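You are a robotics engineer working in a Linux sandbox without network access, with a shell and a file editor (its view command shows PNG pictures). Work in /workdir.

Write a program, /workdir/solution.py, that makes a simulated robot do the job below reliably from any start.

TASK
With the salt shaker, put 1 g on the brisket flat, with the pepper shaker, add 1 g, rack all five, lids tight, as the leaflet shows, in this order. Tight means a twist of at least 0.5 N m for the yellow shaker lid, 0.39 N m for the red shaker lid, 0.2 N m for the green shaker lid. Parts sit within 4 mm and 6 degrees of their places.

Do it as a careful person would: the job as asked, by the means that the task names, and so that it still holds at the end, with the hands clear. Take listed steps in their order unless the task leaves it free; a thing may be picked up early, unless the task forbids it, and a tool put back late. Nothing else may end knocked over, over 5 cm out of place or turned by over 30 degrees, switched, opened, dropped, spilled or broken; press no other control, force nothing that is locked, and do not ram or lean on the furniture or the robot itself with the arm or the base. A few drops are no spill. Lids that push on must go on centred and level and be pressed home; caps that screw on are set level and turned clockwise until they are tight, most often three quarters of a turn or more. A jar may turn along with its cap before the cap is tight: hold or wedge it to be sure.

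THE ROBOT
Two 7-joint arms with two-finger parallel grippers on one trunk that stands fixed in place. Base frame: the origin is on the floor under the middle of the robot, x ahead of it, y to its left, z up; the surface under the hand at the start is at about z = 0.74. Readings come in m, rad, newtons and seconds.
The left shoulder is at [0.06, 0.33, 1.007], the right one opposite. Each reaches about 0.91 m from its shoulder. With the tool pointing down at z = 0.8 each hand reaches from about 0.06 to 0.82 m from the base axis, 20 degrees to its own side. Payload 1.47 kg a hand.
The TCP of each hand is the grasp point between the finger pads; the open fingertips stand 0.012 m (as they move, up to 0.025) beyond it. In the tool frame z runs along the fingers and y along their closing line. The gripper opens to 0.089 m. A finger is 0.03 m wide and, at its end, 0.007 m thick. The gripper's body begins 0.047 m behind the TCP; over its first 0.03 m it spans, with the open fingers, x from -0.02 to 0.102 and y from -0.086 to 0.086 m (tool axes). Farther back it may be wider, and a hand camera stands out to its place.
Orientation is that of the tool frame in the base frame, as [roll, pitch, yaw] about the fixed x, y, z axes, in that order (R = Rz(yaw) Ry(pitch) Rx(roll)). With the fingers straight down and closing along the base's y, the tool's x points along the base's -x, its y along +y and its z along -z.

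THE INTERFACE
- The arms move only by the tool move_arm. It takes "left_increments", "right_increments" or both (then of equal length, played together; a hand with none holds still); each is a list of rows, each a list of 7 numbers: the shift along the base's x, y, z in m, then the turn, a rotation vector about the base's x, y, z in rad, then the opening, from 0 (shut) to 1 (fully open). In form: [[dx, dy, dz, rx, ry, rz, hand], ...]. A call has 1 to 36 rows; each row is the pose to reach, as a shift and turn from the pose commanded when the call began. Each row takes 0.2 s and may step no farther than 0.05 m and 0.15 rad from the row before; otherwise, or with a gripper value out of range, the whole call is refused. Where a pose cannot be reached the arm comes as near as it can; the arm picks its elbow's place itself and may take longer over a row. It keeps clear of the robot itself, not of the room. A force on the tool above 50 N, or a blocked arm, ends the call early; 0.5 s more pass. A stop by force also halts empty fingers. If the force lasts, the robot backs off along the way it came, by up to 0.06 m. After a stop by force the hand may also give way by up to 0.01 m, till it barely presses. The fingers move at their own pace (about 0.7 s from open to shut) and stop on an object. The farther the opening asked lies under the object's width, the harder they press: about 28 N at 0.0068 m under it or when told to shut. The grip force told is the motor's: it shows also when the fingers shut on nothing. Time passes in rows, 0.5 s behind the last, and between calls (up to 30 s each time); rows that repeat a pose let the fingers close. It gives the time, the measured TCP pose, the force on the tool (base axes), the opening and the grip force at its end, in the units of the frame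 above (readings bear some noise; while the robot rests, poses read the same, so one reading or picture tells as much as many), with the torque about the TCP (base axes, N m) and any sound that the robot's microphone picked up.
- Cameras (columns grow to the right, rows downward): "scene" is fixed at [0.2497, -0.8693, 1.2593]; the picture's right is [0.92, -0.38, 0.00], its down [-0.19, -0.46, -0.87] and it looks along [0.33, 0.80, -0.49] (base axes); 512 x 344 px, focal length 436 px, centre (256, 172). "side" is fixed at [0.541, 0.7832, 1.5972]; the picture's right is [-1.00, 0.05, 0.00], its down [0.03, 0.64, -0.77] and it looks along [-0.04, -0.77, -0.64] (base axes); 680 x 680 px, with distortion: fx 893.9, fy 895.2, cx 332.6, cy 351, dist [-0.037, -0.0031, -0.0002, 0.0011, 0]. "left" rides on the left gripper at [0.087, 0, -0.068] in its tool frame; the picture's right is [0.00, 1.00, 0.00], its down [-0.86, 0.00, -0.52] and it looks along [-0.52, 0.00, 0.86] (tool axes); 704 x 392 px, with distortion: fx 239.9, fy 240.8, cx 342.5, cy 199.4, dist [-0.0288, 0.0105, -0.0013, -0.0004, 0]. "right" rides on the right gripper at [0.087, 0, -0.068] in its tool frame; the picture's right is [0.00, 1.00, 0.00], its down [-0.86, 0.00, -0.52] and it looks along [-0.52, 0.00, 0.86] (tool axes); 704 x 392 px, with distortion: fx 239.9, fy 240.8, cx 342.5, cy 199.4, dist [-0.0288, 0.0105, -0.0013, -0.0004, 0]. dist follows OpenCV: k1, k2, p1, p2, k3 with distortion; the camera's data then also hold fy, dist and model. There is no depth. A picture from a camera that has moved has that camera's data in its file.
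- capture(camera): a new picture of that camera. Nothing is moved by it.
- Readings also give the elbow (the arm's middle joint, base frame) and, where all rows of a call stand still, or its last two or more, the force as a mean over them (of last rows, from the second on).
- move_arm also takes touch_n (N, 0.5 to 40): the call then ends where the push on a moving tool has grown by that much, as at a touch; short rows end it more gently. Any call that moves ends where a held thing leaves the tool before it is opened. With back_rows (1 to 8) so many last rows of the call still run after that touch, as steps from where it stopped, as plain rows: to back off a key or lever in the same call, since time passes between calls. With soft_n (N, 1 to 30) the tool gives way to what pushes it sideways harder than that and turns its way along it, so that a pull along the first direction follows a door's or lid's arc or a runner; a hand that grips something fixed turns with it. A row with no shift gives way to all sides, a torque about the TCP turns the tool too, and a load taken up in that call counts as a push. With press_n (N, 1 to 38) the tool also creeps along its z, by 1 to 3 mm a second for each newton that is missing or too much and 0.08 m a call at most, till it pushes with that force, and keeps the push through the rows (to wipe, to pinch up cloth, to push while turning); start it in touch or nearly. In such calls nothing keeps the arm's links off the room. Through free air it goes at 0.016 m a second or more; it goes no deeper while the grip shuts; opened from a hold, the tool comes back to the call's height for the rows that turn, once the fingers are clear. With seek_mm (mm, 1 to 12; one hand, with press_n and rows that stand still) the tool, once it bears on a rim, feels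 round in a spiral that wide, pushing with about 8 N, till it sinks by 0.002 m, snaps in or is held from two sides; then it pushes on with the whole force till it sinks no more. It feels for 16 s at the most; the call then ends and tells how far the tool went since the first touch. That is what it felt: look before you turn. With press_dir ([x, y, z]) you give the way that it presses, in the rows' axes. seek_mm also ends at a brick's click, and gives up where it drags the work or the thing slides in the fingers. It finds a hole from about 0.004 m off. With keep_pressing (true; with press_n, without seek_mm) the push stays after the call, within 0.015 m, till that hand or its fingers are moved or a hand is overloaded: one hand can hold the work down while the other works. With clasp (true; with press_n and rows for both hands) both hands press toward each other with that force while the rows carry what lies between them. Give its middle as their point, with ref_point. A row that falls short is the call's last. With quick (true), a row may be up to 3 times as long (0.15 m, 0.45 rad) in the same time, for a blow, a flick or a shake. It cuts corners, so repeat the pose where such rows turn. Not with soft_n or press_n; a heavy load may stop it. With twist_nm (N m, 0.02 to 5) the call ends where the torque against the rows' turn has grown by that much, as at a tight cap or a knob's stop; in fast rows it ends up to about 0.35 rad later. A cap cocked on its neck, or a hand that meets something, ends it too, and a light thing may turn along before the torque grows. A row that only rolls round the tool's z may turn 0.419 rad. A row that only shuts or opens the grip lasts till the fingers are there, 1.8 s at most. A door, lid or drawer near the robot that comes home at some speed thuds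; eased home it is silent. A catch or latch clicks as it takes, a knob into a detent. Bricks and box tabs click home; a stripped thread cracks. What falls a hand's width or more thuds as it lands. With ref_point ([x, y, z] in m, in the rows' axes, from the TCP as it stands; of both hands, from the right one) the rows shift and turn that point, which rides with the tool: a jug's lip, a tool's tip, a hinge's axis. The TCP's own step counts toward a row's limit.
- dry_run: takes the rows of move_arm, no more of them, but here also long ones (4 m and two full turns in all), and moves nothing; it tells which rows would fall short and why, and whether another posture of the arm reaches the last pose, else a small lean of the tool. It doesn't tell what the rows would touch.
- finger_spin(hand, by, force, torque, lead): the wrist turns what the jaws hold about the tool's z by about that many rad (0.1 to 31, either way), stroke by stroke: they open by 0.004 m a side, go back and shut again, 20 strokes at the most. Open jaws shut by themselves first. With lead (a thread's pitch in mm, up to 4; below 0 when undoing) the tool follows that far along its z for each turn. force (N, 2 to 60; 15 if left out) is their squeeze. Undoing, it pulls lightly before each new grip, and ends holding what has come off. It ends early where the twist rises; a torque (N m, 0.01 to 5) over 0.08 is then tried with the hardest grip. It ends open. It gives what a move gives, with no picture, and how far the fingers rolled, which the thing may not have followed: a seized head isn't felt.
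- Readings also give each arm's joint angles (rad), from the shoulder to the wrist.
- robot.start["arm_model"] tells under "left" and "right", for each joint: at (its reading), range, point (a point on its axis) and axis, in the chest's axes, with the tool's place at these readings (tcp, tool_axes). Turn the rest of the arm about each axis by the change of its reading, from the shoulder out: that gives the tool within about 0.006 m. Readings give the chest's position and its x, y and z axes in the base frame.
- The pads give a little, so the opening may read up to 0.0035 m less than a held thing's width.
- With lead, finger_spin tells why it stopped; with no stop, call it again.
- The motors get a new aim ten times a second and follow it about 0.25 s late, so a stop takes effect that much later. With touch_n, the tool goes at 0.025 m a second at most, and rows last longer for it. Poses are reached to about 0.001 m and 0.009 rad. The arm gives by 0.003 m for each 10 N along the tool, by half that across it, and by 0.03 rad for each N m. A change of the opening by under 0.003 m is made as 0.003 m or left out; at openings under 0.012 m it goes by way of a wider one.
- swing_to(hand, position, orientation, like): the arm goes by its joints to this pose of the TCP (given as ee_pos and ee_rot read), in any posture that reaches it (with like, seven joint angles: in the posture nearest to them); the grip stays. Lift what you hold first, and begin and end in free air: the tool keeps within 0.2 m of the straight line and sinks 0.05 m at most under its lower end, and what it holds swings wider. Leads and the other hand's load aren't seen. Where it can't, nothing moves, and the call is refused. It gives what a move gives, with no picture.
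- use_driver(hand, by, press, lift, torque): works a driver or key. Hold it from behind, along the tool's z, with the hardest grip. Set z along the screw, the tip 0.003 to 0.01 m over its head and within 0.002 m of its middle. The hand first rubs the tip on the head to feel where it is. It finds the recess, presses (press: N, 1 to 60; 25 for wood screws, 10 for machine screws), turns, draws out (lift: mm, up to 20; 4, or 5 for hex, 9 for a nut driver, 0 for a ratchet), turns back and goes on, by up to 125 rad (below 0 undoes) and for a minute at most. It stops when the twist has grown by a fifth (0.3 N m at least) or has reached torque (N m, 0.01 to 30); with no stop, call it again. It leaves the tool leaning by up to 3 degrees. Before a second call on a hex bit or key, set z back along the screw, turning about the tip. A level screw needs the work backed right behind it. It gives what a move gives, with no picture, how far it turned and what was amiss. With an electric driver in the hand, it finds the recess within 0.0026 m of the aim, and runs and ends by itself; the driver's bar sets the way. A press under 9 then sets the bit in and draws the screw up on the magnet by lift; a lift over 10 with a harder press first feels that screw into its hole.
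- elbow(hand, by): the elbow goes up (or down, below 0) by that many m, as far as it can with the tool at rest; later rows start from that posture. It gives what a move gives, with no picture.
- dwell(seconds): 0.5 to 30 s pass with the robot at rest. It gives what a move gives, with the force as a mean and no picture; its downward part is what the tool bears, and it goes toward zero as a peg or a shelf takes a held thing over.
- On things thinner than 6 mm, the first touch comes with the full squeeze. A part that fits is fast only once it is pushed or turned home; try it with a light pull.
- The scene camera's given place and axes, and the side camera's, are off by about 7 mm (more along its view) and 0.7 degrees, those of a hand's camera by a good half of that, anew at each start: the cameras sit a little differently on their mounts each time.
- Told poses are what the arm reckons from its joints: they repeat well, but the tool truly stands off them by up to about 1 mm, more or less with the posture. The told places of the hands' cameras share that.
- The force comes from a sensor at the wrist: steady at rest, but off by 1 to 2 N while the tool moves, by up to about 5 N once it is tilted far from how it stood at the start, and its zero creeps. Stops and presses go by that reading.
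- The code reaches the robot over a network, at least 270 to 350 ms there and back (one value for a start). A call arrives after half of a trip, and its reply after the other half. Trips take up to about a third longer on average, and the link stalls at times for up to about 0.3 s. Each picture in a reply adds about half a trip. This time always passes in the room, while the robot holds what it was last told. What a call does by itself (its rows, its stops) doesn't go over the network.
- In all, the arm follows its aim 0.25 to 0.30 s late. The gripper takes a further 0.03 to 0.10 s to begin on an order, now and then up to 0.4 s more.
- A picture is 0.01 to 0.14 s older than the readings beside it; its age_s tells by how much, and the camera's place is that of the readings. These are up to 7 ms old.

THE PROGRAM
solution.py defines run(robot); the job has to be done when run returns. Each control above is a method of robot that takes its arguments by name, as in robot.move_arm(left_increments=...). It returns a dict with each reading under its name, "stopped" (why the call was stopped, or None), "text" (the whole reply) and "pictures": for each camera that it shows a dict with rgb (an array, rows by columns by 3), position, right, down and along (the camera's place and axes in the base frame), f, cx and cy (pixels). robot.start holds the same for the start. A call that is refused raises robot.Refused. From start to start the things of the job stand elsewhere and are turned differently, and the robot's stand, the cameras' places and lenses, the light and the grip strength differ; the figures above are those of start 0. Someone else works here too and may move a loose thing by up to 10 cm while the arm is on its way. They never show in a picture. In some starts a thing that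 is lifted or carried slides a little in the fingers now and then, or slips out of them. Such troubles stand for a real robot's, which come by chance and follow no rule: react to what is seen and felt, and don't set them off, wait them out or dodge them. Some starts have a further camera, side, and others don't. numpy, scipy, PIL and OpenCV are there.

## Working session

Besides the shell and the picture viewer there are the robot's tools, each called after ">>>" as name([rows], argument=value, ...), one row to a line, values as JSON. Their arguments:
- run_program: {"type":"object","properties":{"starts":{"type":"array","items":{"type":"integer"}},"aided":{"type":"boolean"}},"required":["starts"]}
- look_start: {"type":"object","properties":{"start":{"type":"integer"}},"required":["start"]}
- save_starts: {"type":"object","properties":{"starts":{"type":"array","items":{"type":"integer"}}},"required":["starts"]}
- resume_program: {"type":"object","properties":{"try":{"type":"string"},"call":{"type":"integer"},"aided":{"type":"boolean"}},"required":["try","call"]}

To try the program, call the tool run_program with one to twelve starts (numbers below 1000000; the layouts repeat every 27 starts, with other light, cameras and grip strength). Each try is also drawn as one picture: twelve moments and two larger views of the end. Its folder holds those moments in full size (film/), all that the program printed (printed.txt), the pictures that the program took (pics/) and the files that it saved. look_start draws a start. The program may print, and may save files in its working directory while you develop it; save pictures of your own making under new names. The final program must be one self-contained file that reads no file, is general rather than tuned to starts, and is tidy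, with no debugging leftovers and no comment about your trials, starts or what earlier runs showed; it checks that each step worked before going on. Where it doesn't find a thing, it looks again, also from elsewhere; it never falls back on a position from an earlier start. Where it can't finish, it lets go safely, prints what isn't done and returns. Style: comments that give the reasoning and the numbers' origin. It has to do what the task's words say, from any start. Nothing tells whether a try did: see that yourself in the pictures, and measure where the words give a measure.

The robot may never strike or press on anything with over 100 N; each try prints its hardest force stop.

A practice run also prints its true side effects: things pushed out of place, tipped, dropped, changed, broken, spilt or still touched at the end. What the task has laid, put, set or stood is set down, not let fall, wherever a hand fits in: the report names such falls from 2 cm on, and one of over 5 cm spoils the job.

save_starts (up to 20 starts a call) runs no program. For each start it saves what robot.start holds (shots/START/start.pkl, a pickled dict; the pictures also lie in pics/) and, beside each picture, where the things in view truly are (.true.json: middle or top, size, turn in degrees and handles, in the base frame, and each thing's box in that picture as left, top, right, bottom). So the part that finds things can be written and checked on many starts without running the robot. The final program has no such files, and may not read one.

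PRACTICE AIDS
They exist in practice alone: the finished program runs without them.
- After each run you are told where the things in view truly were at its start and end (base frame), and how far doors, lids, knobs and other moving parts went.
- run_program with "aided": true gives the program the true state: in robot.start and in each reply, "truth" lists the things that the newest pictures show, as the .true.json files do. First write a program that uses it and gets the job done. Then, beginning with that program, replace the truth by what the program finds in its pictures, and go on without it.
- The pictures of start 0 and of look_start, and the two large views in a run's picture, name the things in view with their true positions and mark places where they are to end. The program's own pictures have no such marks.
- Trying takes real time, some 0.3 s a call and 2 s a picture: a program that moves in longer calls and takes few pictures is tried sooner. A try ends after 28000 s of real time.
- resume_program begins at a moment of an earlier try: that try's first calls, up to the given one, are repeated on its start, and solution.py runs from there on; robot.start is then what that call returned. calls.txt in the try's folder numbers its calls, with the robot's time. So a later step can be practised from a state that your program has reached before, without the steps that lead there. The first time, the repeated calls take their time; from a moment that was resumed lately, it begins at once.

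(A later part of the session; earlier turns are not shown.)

>>> run_program(starts=[271,272,274,275,276,278,280,283,284,287,290,292], aided=true)

```text
start 271: the program ran to its end; ended at 198 s after 104 calls; force stops 0; side effects: none; picture: runs/032_start271/film.png
truly, at the start (base frame, m): salt shaker middle [0.543, -0.158, 0.787], turned 168.0 degrees; brisket flat middle [0.605, -0.318, 0.761]; pepper shaker middle [0.402, -0.156, 0.787], turned 89.0 degrees; spice caddy middle [0.675, -0.067, 0.757], turned -94.0 degrees; garlic shaker middle [0.5, 0.176, 0.79], turned -160.0 degrees; paprika shaker middle [0.525, -0.044, 0.79], turned -61.0 degrees; thyme shaker middle [0.851, 0.168, 0.79], turned -93.0 degrees; white shaker lid middle [0.486, 0.087, 0.748], turned -80.0 degrees; black shaker lid middle [0.601, 0.132, 0.748], turned -101.0 degrees; yellow shaker lid middle [0.731, 0.208, 0.748], turned -84.0 degrees; red shaker lid middle [0.695, 0.127, 0.748], turned -104.0 degrees; green shaker lid middle [0.792, 0.135, 0.748], turned -87.0 degrees; skewer pan middle [0.613, 0.63, 0.752], turned -90.0 degrees; zucchini slice middle [0.598, 0.78, 0.76], turned 7.0 degrees; skewer crown middle [0.615, 0.43, 0.757], turned -90.0 degrees; small sheet pan middle [0.613, -0.316, 0.749], turned -88.0 degrees
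truly, at the end (base frame, m): salt shaker middle [0.543, -0.158, 0.787], turned 168.0 degrees; brisket flat middle [0.605, -0.318, 0.761]; pepper shaker middle [0.306, -0.198, 0.765], turned 115.0 degrees; spice caddy middle [0.675, -0.067, 0.757], turned -94.0 degrees; garlic shaker middle [0.501, 0.176, 0.79], turned -154.0 degrees; paprika shaker middle [0.525, -0.044, 0.79], turned -61.0 degrees; thyme shaker middle [0.851, 0.168, 0.79], turned -93.0 degrees; white shaker lid middle [0.486, 0.087, 0.748], turned -80.0 degrees; black shaker lid middle [0.601, 0.132, 0.748], turned -101.0 degrees; yellow shaker lid middle [0.731, 0.208, 0.748], turned -84.0 degrees; red shaker lid middle [0.695, 0.127, 0.748], turned -104.0 degrees; green shaker lid middle [0.792, 0.135, 0.748], turned -87.0 degrees; small sheet pan middle [0.613, -0.316, 0.749], turned -88.0 degrees; leaflet middle [0.89, -0.115, 0.873], turned -87.0 degrees; skewer crown middle [0.615, 0.43, 0.757], turned -90.0 degrees; skewer pan middle [0.613, 0.63, 0.752], turned -90.0 degrees
T the garlic shaker slipped out of the fingers
Trouble: test
RECOVERED

start 272: the program ran to its end; ended at 341 s after 172 calls; force stops 0; side effects: none; picture: runs/032_start272/film.png
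truly, at the start (base frame, m): salt shaker middle [0.496, -0.147, 0.787], turned 70.0 degrees; brisket flat middle [0.543, -0.41, 0.761]; pepper shaker middle [0.438, -0.011, 0.787], turned -125.0 degrees; spice caddy middle [0.699, -0.162, 0.757], turned -87.0 degrees; garlic shaker middle [0.541, -0.063, 0.79], turned -93.0 degrees; paprika shaker middle [0.859, 0.158, 0.79], turned 127.0 degrees; thyme shaker middle [0.407, 0.09, 0.79], turned 131.0 degrees; white shaker lid middle [0.548, 0.017, 0.748], turned -80.0 degrees; black shaker lid middle [0.576, 0.119, 0.748], turned -92.0 degrees; yellow shaker lid middle [0.768, 0.097, 0.748], turned -93.0 degrees; red shaker lid middle [0.698, 0.106, 0.748], turned -93.0 degrees; green shaker lid middle [0.681, 0.011, 0.748], turned -90.0 degrees; skewer crown middle [0.615, 0.33, 0.757], turned -90.0 degrees; steel skewer middle [0.715, 0.256, 0.818], turned -90.0 degrees; small sheet pan middle [0.55, -0.409, 0.749], turned -89.0 degrees; steel skewer middle [0.715, 0.318, 0.818], turned -90.0 degrees
truly, at the end (base frame, m): salt shaker middle [0.496, -0.147, 0.787], turned 70.0 degrees; brisket flat middle [0.543, -0.41, 0.761]; pepper shaker middle [0.393, -0.023, 0.787], turned -126.0 degrees; spice caddy middle [0.699, -0.162, 0.757], turned -87.0 degrees; garlic shaker middle [0.541, -0.063, 0.79], turned -93.0 degrees; paprika shaker middle [0.859, 0.158, 0.79], turned 127.0 degrees; thyme shaker middle [0.471, 0.075, 0.79], turned 62.0 degrees; white shaker lid middle [0.548, 0.017, 0.748], turned -80.0 degrees; black shaker lid middle [0.576, 0.119, 0.748], turned -92.0 degrees; yellow shaker lid middle [0.768, 0.097, 0.748], turned -93.0 degrees; red shaker lid middle [0.698, 0.106, 0.748], turned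 -93.0 degrees; green shaker lid middle [0.681, 0.011, 0.748], turned -90.0 degrees; skewer crown middle [0.615, 0.33, 0.757], turned -90.0 degrees; steel skewer middle [0.715, 0.256, 0.818], turned -90.0 degrees; charcoal basket middle [0.432, -0.705, 0.77], turned 0.0 degrees; steel skewer middle [0.715, 0.318, 0.818], turned -90.0 degrees
Trouble: test
RECOVERED

start 274: the program ran to its end; ended at 356 s after 180 calls; force stops 0; side effects: none; picture: runs/032_start274/film.png
truly, at the start (base frame, m): salt shaker middle [0.53, -0.112, 0.787], turned 166.0 degrees; brisket flat middle [0.606, -0.377, 0.761]; pepper shaker middle [0.417, -0.281, 0.787], turned 172.0 degrees; spice caddy middle [0.693, -0.08, 0.757], turned -95.0 degrees; garlic shaker middle [0.444, 0.12, 0.79], turned -32.0 degrees; paprika shaker middle [0.83, 0.187, 0.79], turned 24.0 degrees; thyme shaker middle [0.518, 0.243, 0.79], turned -160.0 degrees; white shaker lid middle [0.536, 0.006, 0.748], turned -104.0 degrees; black shaker lid middle [0.539, 0.089, 0.748], turned -93.0 degrees; yellow shaker lid middle [0.743, 0.151, 0.748], turned -100.0 degrees; red shaker lid middle [0.667, 0.148, 0.748], turned -79.0 degrees; green shaker lid middle [0.759, 0.079, 0.748], turned -89.0 degrees; zucchini slice middle [0.598, 0.73, 0.76], turned 7.0 degrees; skewer pan middle [0.613, 0.58, 0.752], turned -90.0 degrees; white prep board middle [0.635, 0.805, 0.744], turned -90.0 degrees; small sheet pan middle [0.613, -0.375, 0.749], turned -91.0 degrees
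truly, at the end (base frame, m): salt shaker middle [0.53, -0.112, 0.787], turned 166.0 degrees; brisket flat middle [0.606, -0.377, 0.761]; pepper shaker middle [0.396, -0.29, 0.787], turned 173.0 degrees; spice caddy middle [0.693, -0.08, 0.757], turned -95.0 degrees; garlic shaker middle [0.444, 0.125, 0.79], turned 175.0 degrees; paprika shaker middle [0.83, 0.187, 0.79], turned 24.0 degrees; thyme shaker middle [0.518, 0.243, 0.79], turned -160.0 degrees; white shaker lid middle [0.536, 0.006, 0.748], turned -104.0 degrees; black shaker lid middle [0.539, 0.089, 0.748], turned -93.0 degrees; yellow shaker lid middle [0.743, 0.151, 0.748], turned -100.0 degrees; red shaker lid middle [0.667, 0.148, 0.748], turned -79.0 degrees; green shaker lid middle [0.759, 0.079, 0.748], turned -89.0 degrees; charcoal basket middle [0.432, -0.655, 0.77], turned 0.0 degrees; skewer crown middle [0.615, 0.38, 0.757], turned -90.0 degrees; steel skewer middle [0.715, 0.306, 0.818], turned -90.0 degrees; charcoal briquette middle [0.398, -0.787, 0.754], turned -87.0 degrees
Trouble: test
RECOVERED

start 275: the program ran to its end; ended at 1761 s after 927 calls; force stops 0; side effects: none; picture: runs/032_start275/film.png
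truly, at the start (base frame, m): salt shaker middle [0.586, -0.112, 0.787], turned -36.0 degrees; brisket flat middle [0.661, -0.391, 0.761]; pepper shaker middle [0.49, -0.039, 0.787], turned -128.0 degrees; spice caddy middle [0.728, -0.114, 0.757], turned -98.0 degrees; garlic shaker middle [0.495, 0.121, 0.79], turned -98.0 degrees; paprika shaker middle [0.486, -0.125, 0.79], turned -33.0 degrees; thyme shaker middle [0.686, 0.28, 0.79], turned -20.0 degrees; white shaker lid middle [0.58, 0.075, 0.748], turned -90.0 degrees; black shaker lid middle [0.63, 0.16, 0.748], turned -90.0 degrees; yellow shaker lid middle [0.738, 0.057, 0.748], turned -108.0 degrees; red shaker lid middle [0.716, 0.156, 0.748], turned -91.0 degrees; green shaker lid middle [0.82, 0.122, 0.748], turned -86.0 degrees; small sheet pan middle [0.669, -0.389, 0.749], turned -91.0 degrees
truly, at the end (base frame, m): salt shaker middle [0.586, -0.112, 0.787], turned -36.0 degrees; brisket flat middle [0.661, -0.391, 0.761]; pepper shaker middle [0.49, -0.039, 0.787], turned -128.0 degrees; spice caddy middle [0.728, -0.114, 0.757], turned -98.0 degrees; garlic shaker middle [0.499, -0.049, 0.885], turned -91.0 degrees; paprika shaker middle [0.486, -0.125, 0.79], turned -33.0 degrees; thyme shaker middle [0.686, 0.28, 0.79], turned -20.0 degrees; white shaker lid middle [0.58, 0.075, 0.748], turned -90.0 degrees; black shaker lid middle [0.63, 0.16, 0.748], turned -90.0 degrees; yellow shaker lid middle [0.738, 0.057, 0.748], turned -108.0 degrees; red shaker lid middle [0.716, 0.156, 0.748], turned -91.0 degrees; green shaker lid middle [0.82, 0.122, 0.748], turned -86.0 degrees; skewer crown middle [0.665, 0.38, 0.757], turned -90.0 degrees; steel skewer middle [0.765, 0.306, 0.818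], turned -90.0 degrees; skewer pan middle [0.663, 0.58, 0.752], turned -90.0 degrees
T the right arm stopped: out of reach
T the pepper shaker is not where it was
Trouble: test
Trouble: found no place to stand the garlic shaker
Trouble: found no place to stand the garlic shaker
Trouble: found no place to stand the garlic shaker
Trouble: found no place to stand the garlic shaker
ABORTED

start 276: the program ran to its end; ended at 330 s after 167 calls; force stops 0; side effects: none; picture: runs/032_start276/film.png
truly, at the start (base frame, m): salt shaker middle [0.443, 0.097, 0.787], turned 11.0 degrees; brisket flat middle [0.61, -0.404, 0.761]; pepper shaker middle [0.413, -0.215, 0.787], turned -124.0 degrees; spice caddy middle [0.689, -0.152, 0.757], turned -94.0 degrees; garlic shaker middle [0.499, -0.045, 0.79], turned 8.0 degrees; paprika shaker middle [0.63, 0.237, 0.79], turned -16.0 degrees; thyme shaker middle [0.519, -0.19, 0.79], turned 160.0 degrees; white shaker lid middle [0.492, 0.034, 0.748], turned -76.0 degrees; black shaker lid middle [0.579, 0.089, 0.748], turned -106.0 degrees; yellow shaker lid middle [0.755, 0.106, 0.748], turned -91.0 degrees; red shaker lid middle [0.673, 0.154, 0.748], turned -72.0 degrees; green shaker lid middle [0.686, 0.028, 0.748], turned -74.0 degrees; skewer crown middle [0.615, 0.33, 0.757], turned -90.0 degrees; steel skewer middle [0.715, 0.256, 0.818], turned -90.0 degrees; steel skewer middle [0.715, 0.318, 0.818], turned -90.0 degrees; steel skewer middle [0.715, 0.38, 0.818], turned -90.0 degrees
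truly, at the end (base frame, m): salt shaker middle [0.443, 0.098, 0.787], turned 10.0 degrees; brisket flat middle [0.61, -0.404, 0.761]; pepper shaker middle [0.369, -0.222, 0.787], turned -121.0 degrees; spice caddy middle [0.689, -0.152, 0.757], turned -94.0 degrees; garlic shaker middle [0.419, -0.028, 0.79], turned 31.0 degrees; paprika shaker middle [0.63, 0.237, 0.79], turned -16.0 degrees; thyme shaker middle [0.519, -0.19, 0.79], turned 160.0 degrees; white shaker lid middle [0.495, 0.04, 0.748], turned -77.0 degrees; black shaker lid middle [0.579, 0.089, 0.748], turned -106.0 degrees; yellow shaker lid middle [0.755, 0.106, 0.748], turned -91.0 degrees; red shaker lid middle [0.673, 0.154, 0.748], turned -72.0 degrees; green shaker lid middle [0.686, 0.028, 0.748], turned -74.0 degrees; zucchini slice middle [0.598, 0.68, 0.76], turned 7.0 degrees; skewer pan middle [0.613, 0.53, 0.752], turned -90.0 degrees; steel skewer middle [0.715, 0.256, 0.818], turned -90.0 degrees
Trouble: test
RECOVERED

start 278: the program ran to its end; ended at 341 s after 170 calls; force stops 0; side effects: none; picture: runs/032_start278/film.png
truly, at the start (base frame, m): salt shaker middle [0.381, -0.12, 0.787], turned 97.0 degrees; brisket flat middle [0.565, -0.401, 0.761]; pepper shaker middle [0.519, -0.205, 0.787], turned 149.0 degrees; spice caddy middle [0.694, -0.107, 0.757], turned -96.0 degrees; garlic shaker middle [0.465, 0.055, 0.79], turned -155.0 degrees; paprika shaker middle [0.579, 0.26, 0.79], turned -59.0 degrees; thyme shaker middle [0.819, 0.167, 0.79], turned 174.0 degrees; white shaker lid middle [0.548, 0.058, 0.748], turned -113.0 degrees; black shaker lid middle [0.562, 0.16, 0.748], turned -90.0 degrees; yellow shaker lid middle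 [0.71, 0.234, 0.748], turned -69.0 degrees; red shaker lid middle [0.657, 0.145, 0.748], turned -113.0 degrees; green shaker lid middle [0.753, 0.081, 0.748], turned -84.0 degrees; steel skewer middle [0.715, 0.306, 0.818], turned -90.0 degrees; skewer crown middle [0.615, 0.38, 0.757], turned -90.0 degrees; steel skewer middle [0.715, 0.368, 0.818], turned -90.0 degrees; steel skewer middle [0.715, 0.43, 0.818], turned -90.0 degrees
truly, at the end (base frame, m): salt shaker middle [0.442, -0.165, 0.765], turned 48.0 degrees; brisket flat middle [0.565, -0.401, 0.761]; pepper shaker middle [0.519, -0.205, 0.787], turned 149.0 degrees; spice caddy middle [0.694, -0.107, 0.757], turned -96.0 degrees; garlic shaker middle [0.419, 0.2, 0.79], turned -126.0 degrees; paprika shaker middle [0.579, 0.26, 0.79], turned -59.0 degrees; thyme shaker middle [0.819, 0.167, 0.79], turned 174.0 degrees; white shaker lid middle [0.548, 0.058, 0.748], turned -113.0 degrees; black shaker lid middle [0.562, 0.16, 0.748], turned -90.0 degrees; yellow shaker lid middle [0.71, 0.234, 0.748], turned -69.0 degrees; red shaker lid middle [0.657, 0.145, 0.748], turned -113.0 degrees; green shaker lid middle [0.753, 0.081, 0.748], turned -84.0 degrees; skewer crown middle [0.615, 0.38, 0.757], turned -90.0 degrees; charcoal basket middle [0.432, -0.655, 0.77], turned 0.0 degrees; steel skewer middle [0.715, 0.306, 0.818], turned -90.0 degrees; charcoal briquette middle [0.398, -0.787, 0.754], turned -87.0 degrees
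Trouble: test
RECOVERED

start 280: the program ran to its end; ended at 343 s after 172 calls; force stops 0; side effects: none; picture: runs/032_start280/film.png
truly, at the start (base frame, m): salt shaker middle [0.403, -0.052, 0.787], turned 45.0 degrees; brisket flat middle [0.553, -0.413, 0.761]; pepper shaker middle [0.549, -0.208, 0.787], turned 2.0 degrees; spice caddy middle [0.687, -0.153, 0.757], turned -96.0 degrees; garlic shaker middle [0.416, -0.161, 0.79], turned 92.0 degrees; paprika shaker middle [0.693, 0.182, 0.79], turned -92.0 degrees; thyme shaker middle [0.483, 0.147, 0.79], turned -136.0 degrees; white shaker lid middle [0.496, -0.018, 0.748], turned -108.0 degrees; black shaker lid middle [0.574, 0.122, 0.748], turned -75.0 degrees; yellow shaker lid middle [0.69, 0.026, 0.748], turned -102.0 degrees; red shaker lid middle [0.694, 0.115, 0.748], turned -75.0 degrees; green shaker lid middle [0.773, 0.05, 0.748], turned -88.0 degrees; skewer crown middle [0.615, 0.33, 0.757], turned -90.0 degrees; steel skewer middle [0.715, 0.256, 0.818], turned -90.0 degrees; steel skewer middle [0.715, 0.318, 0.818], turned -90.0 degrees; small sheet pan middle [0.56, -0.41, 0.749], turned -80.0 degrees
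truly, at the end (base frame, m): salt shaker middle [0.391, -0.066, 0.787], turned 56.0 degrees; brisket flat middle [0.553, -0.413, 0.761]; pepper shaker middle [0.549, -0.208, 0.787], turned 2.0 degrees; spice caddy middle [0.687, -0.153, 0.757], turned -96.0 degrees; garlic shaker middle [0.422, -0.178, 0.79], turned 127.0 degrees; paprika shaker middle [0.693, 0.182, 0.79], turned -92.0 degrees; thyme shaker middle [0.483, 0.147, 0.79], turned -136.0 degrees; white shaker lid middle [0.496, -0.018, 0.748], turned -108.0 degrees; black shaker lid middle [0.574, 0.122, 0.748], turned -75.0 degrees; yellow shaker lid middle [0.69, 0.026, 0.748], turned -102.0 degrees; red shaker lid middle [0.694, 0.115, 0.748], turned -75.0 degrees; green shaker lid middle [0.773, 0.05, 0.748], turned -88.0 degrees; small sheet pan middle [0.56, -0.41, 0.749], turned -80.0 degrees; charcoal basket middle [0.432, -0.705, 0.77], turned 0.0 degrees; charcoal briquette middle [0.398, -0.837, 0.754], turned -87.0 degrees; smoker lid middle [0.61, -0.762, 0.792], turned -90.0 degrees
Trouble: test
RECOVERED

start 283: the program ran to its end; ended at 198 s after 111 calls; force stops 0; side effects: none; picture: runs/032_start283/film.png
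truly, at the start (base frame, m): salt shaker middle [0.451, -0.075, 0.787], turned -15.0 degrees; brisket flat middle [0.619, -0.472, 0.761]; pepper shaker middle [0.488, -0.304, 0.787], turned 163.0 degrees; spice caddy middle [0.661, -0.199, 0.757], turned -72.0 degrees; garlic shaker middle [0.497, 0.094, 0.79], turned 171.0 degrees; paprika shaker middle [0.495, -0.229, 0.79], turned -93.0 degrees; thyme shaker middle [0.621, -0.025, 0.79], turned 7.0 degrees; white shaker lid middle [0.519, -0.018, 0.748], turned -104.0 degrees; black shaker lid middle [0.584, 0.062, 0.748], turned -89.0 degrees; yellow shaker lid middle [0.74, 0.13, 0.748], turned -81.0 degrees; red shaker lid middle [0.665, 0.047, 0.748], turned -94.0 degrees; green shaker lid middle [0.77, -0.022, 0.748], turned -90.0 degrees; small sheet pan middle [0.627, -0.47, 0.749], turned -86.0 degrees; skewer crown middle [0.615, 0.28, 0.757], turned -90.0 degrees; steel skewer middle [0.715, 0.206, 0.818], turned -90.0 degrees; steel skewer middle [0.715, 0.268, 0.818], turned -90.0 degrees
truly, at the end (base frame, m): salt shaker middle [0.461, -0.067, 0.787], turned -11.0 degrees; brisket flat middle [0.619, -0.472, 0.761]; pepper shaker middle [0.488, -0.304, 0.787], turned 163.0 degrees; spice caddy middle [0.661, -0.199, 0.757], turned -72.0 degrees; garlic shaker middle [0.497, 0.094, 0.79], turned 171.0 degrees; paprika shaker middle [0.475, -0.234, 0.79], turned -98.0 degrees; thyme shaker middle [0.621, -0.025, 0.79], turned 7.0 degrees; white shaker lid middle [0.519, -0.018, 0.748], turned -104.0 degrees; black shaker lid middle [0.584, 0.062, 0.748], turned -89.0 degrees; yellow shaker lid middle [0.74, 0.13, 0.748], turned -81.0 degrees; red shaker lid middle [0.665, 0.047, 0.748],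 turned -94.0 degrees; green shaker lid middle [0.77, -0.022, 0.748], turned -90.0 degrees; zucchini slice middle [0.598, 0.63, 0.76], turned 7.0 degrees; leaflet middle [0.891, -0.333, 0.873], turned -89.0 degrees; small sheet pan middle [0.627, -0.47, 0.749], turned -86.0 degrees; skewer pan middle [0.613, 0.48, 0.752], turned -90.0 degrees
Trouble: test
RECOVERED

start 284: the program ran to its end; ended at 1835 s after 957 calls; force stops 0; side effects: none; picture: runs/032_start284/film.png
truly, at the start (base frame, m): salt shaker middle [0.421, -0.143, 0.787], turned -10.0 degrees; brisket flat middle [0.559, -0.391, 0.761]; pepper shaker middle [0.397, 0.08, 0.787], turned -67.0 degrees; spice caddy middle [0.605, -0.118, 0.757], turned 121.0 degrees; garlic shaker middle [0.47, 0.219, 0.79], turned -156.0 degrees; paprika shaker middle [0.644, 0.069, 0.79], turned -101.0 degrees; thyme shaker middle [0.812, 0.164, 0.79], turned 158.0 degrees; white shaker lid middle [0.536, 0.065, 0.748], turned -96.0 degrees; black shaker lid middle [0.574, 0.169, 0.748], turned -102.0 degrees; yellow shaker lid middle [0.74, 0.189, 0.748], turned -95.0 degrees; red shaker lid middle [0.649, 0.175, 0.748], turned -96.0 degrees; green shaker lid middle [0.757, 0.091, 0.748], turned -93.0 degrees; skewer crown middle [0.615, 0.38, 0.757], turned -90.0 degrees; steel skewer middle [0.715, 0.306, 0.818], turned -90.0 degrees; steel skewer middle [0.715, 0.368, 0.818], turned -90.0 degrees; steel skewer middle [0.715, 0.43, 0.818], turned -90.0 degrees
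truly, at the end (base frame, m): salt shaker middle [0.421, -0.142, 0.787], turned -10.0 degrees; brisket flat middle [0.559, -0.391, 0.761]; pepper shaker middle [0.397, 0.08, 0.787], turned -67.0 degrees; spice caddy middle [0.605, -0.118, 0.757], turned 121.0 degrees; garlic shaker middle [0.267, -0.254, 0.762], turned 125.0 degrees; paprika shaker middle [0.644, 0.069, 0.79], turned -101.0 degrees; thyme shaker middle [0.812, 0.164, 0.79], turned 158.0 degrees; white shaker lid middle [0.536, 0.065, 0.748], turned -96.0 degrees; black shaker lid middle [0.574, 0.169, 0.748], turned -102.0 degrees; yellow shaker lid middle [0.74, 0.189, 0.748], turned -95.0 degrees; red shaker lid middle [0.649, 0.175, 0.748], turned -96.0 degrees; green shaker lid middle [0.757, 0.091, 0.748], turned -93.0 degrees; skewer crown middle [0.615, 0.38, 0.757], turned -90.0 degrees; steel skewer middle [0.715, 0.306, 0.818], turned -90.0 degrees; steel skewer middle [0.715, 0.368, 0.818], turned -90.0 degrees; steel skewer middle [0.715, 0.43, 0.818], turned -90.0 degrees
T the right arm stopped: out of reach
T the salt shaker is not where it was
Trouble: test
Trouble: found no place to stand the garlic shaker
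Trouble: found no place to stand the garlic shaker
Trouble: found no place to stand the garlic shaker
Trouble: found no place to stand the garlic shaker
ABORTED

start 287: the program ran to its end; ended at 375 s after 188 calls; force stops 0; side effects: none; picture: runs/032_start287/film.png
truly, at the start (base frame, m): salt shaker middle [0.546, -0.113, 0.787], turned -54.0 degrees; brisket flat middle [0.624, -0.424, 0.761]; pepper shaker middle [0.356, -0.155, 0.787], turned 124.0 degrees; spice caddy middle [0.69, -0.164, 0.757], turned -85.0 degrees; garlic shaker middle [0.442, -0.018, 0.79], turned -162.0 degrees; paprika shaker middle [0.678, 0.017, 0.79], turned 11.0 degrees; thyme shaker middle [0.652, 0.199, 0.79], turned 91.0 degrees; white shaker lid middle [0.522, -0.013, 0.748], turned -73.0 degrees; black shaker lid middle [0.582, 0.113, 0.748], turned -105.0 degrees; yellow shaker lid middle [0.77, 0.111, 0.748], turned -95.0 degrees; red shaker lid middle [0.674, 0.126, 0.748], turned -96.0 degrees; green shaker lid middle [0.77, 0.028, 0.748], turned -90.0 degrees; small sheet pan middle [0.631, -0.422, 0.749], turned -90.0 degrees; skewer crown middle [0.615, 0.33, 0.757], turned -90.0 degrees; steel skewer middle [0.715, 0.256, 0.818], turned -90.0 degrees; steel skewer middle [0.715, 0.318, 0.818], turned -90.0 degrees
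truly, at the end (base frame, m): salt shaker middle [0.546, -0.113, 0.787], turned -54.0 degrees; brisket flat middle [0.624, -0.424, 0.761]; pepper shaker middle [0.323, -0.128, 0.787], turned 129.0 degrees; spice caddy middle [0.69, -0.164, 0.757], turned -85.0 degrees; garlic shaker middle [0.42, -0.202, 0.79], turned 2.0 degrees; paprika shaker middle [0.678, 0.017, 0.79], turned 11.0 degrees; thyme shaker middle [0.652, 0.199, 0.79], turned 91.0 degrees; white shaker lid middle [0.522, -0.013, 0.748], turned -73.0 degrees; black shaker lid middle [0.582, 0.113, 0.748], turned -105.0 degrees; yellow shaker lid middle [0.77, 0.111, 0.748], turned -95.0 degrees; red shaker lid middle [0.674, 0.126, 0.748], turned -96.0 degrees; green shaker lid middle [0.77, 0.028, 0.748], turned -90.0 degrees; small sheet pan middle [0.631, -0.422, 0.749], turned -90.0 degrees; zucchini slice middle [0.598, 0.68, 0.76], turned 7.0 degrees; skewer pan middle [0.613, 0.53, 0.752], turned -90.0 degrees
Trouble: test
RECOVERED

start 290: the program ran to its end; ended at 206 s after 111 calls; force stops 0; side effects: none; picture: runs/032_start290/film.png
truly, at the start (base frame, m): salt shaker middle [0.451, -0.144, 0.787], turned 172.0 degrees; brisket flat middle [0.59, -0.454, 0.761]; pepper shaker middle [0.539, -0.191, 0.787], turned -179.0 degrees; spice caddy middle [0.685, -0.144, 0.757], turned -79.0 degrees; garlic shaker middle [0.445, -0.279, 0.79], turned 165.0 degrees; paprika shaker middle [0.482, 0.042, 0.79], turned -93.0 degrees; thyme shaker middle [0.787, 0.181, 0.79], turned -136.0 degrees; white shaker lid middle [0.508, -0.047, 0.748], turned -124.0 degrees; black shaker lid middle [0.579, 0.137, 0.748], turned -90.0 degrees; yellow shaker lid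 middle [0.743, 0.106, 0.748], turned -91.0 degrees; red shaker lid middle [0.663, 0.094, 0.748], turned -72.0 degrees; green shaker lid middle [0.758, 0.029, 0.748], turned -98.0 degrees; skewer crown middle [0.615, 0.33, 0.757], turned -90.0 degrees; steel skewer middle [0.715, 0.256, 0.818], turned -90.0 degrees; small sheet pan middle [0.598, -0.452, 0.749], turned -90.0 degrees; steel skewer middle [0.715, 0.318, 0.818], turned -90.0 degrees
truly, at the end (base frame, m): salt shaker middle [0.451, -0.144, 0.787], turned 172.0 degrees; brisket flat middle [0.59, -0.454, 0.761]; pepper shaker middle [0.517, -0.217, 0.787], turned 179.0 degrees; spice caddy middle [0.685, -0.144, 0.757], turned -79.0 degrees; garlic shaker middle [0.41, -0.269, 0.79], turned 165.0 degrees; paprika shaker middle [0.482, 0.042, 0.79], turned -93.0 degrees; thyme shaker middle [0.787, 0.181, 0.79], turned -136.0 degrees; white shaker lid middle [0.508, -0.047, 0.748], turned -124.0 degrees; black shaker lid middle [0.579, 0.137, 0.748], turned -90.0 degrees; yellow shaker lid middle [0.743, 0.106, 0.748], turned -91.0 degrees; red shaker lid middle [0.663, 0.094, 0.748], turned -72.0 degrees; green shaker lid middle [0.758, 0.029, 0.748], turned -98.0 degrees; leaflet middle [0.896, -0.2, 0.873], turned -90.0 degrees; small sheet pan middle [0.598, -0.452, 0.749], turned -90.0 degrees
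Trouble: test
RECOVERED

start 292: the program ran to its end; ended at 493 s after 259 calls; force stops 0; side effects: none; picture: runs/032_start292/film.png
truly, at the start (base frame, m): salt shaker middle [0.52, -0.05, 0.787], turned -90.0 degrees; brisket flat middle [0.556, -0.345, 0.761]; pepper shaker middle [0.525, -0.138, 0.787], turned -116.0 degrees; spice caddy middle [0.676, -0.067, 0.757], turned -85.0 degrees; garlic shaker middle [0.393, 0.146, 0.79], turned 140.0 degrees; paprika shaker middle [0.496, 0.056, 0.79], turned -100.0 degrees; thyme shaker middle [0.427, -0.02, 0.79], turned -95.0 degrees; white shaker lid middle [0.53, 0.125, 0.748], turned -90.0 degrees; black shaker lid middle [0.577, 0.195, 0.748], turned -91.0 degrees; yellow shaker lid middle [0.664, 0.14, 0.748], turned -94.0 degrees; red shaker lid middle [0.735, 0.205, 0.748], turned -93.0 degrees; green shaker lid middle [0.775, 0.135, 0.748], turned -95.0 degrees; small sheet pan middle [0.564, -0.343, 0.749], turned -85.0 degrees; skewer crown middle [0.615, 0.43, 0.757], turned -90.0 degrees; steel skewer middle [0.715, 0.356, 0.818], turned -90.0 degrees; steel skewer middle [0.715, 0.418, 0.818], turned -90.0 degrees
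truly, at the end (base frame, m): salt shaker middle [0.52, -0.05, 0.787], turned -90.0 degrees; brisket flat middle [0.556, -0.345, 0.761]; pepper shaker middle [0.575, -0.204, 0.765], turned -107.0 degrees; spice caddy middle [0.676, -0.067, 0.757], turned -85.0 degrees; garlic shaker middle [0.42, 0.098, 0.79], turned -169.0 degrees; paprika shaker middle [0.496, 0.056, 0.79], turned -100.0 degrees; thyme shaker middle [0.427, -0.02, 0.79], turned -95.0 degrees; white shaker lid middle [0.53, 0.125, 0.748], turned -90.0 degrees; black shaker lid middle [0.577, 0.195, 0.748], turned -91.0 degrees; yellow shaker lid middle [0.664, 0.14, 0.748], turned -94.0 degrees; red shaker lid middle [0.735, 0.205, 0.748], turned -93.0 degrees; green shaker lid middle [0.775, 0.135, 0.748], turned -95.0 degrees; small sheet pan middle [0.564, -0.343, 0.749], turned -85.0 degrees; leaflet middle [0.883, -0.115, 0.873], turned -92.0 degrees; skewer crown middle [0.615, 0.43, 0.757], turned -90.0 degrees; skewer pan middle [0.613, 0.63, 0.752], turned -90.0 degrees
Trouble: test
Trouble: no hand gets at the fallen pepper shaker
RECOVERED
```

```bash
cd /workdir; ls; ls runs | tail -30; wc -l src/*.py
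```

```text
__pycache__
build.sh
dev
lay.py
log.txt
mont.py
pics
runs
shots
solution.py
src
src_bak_0030
start0
state.txt
v
vv.py
030_start256
030_start259
030_start261
030_start262
030_start264
030_start266
031_start270
031_start273
031_start277
031_start279
031_start282
031_start285
031_start287
031_start289
031_start293
031_start294
031_start295
031_start296
032_start271
032_start272
032_start274
032_start275
032_start276
032_start278
032_start280
032_start283
032_start284
032_start287
032_start290
032_start292
   215 src/p0_head.py
   417 src/p1_vision.py
   299 src/p2_scene.py
   188 src/p3_arm.py
   302 src/p4_plan.py
   645 src/p5_job.py
  2066 total
```

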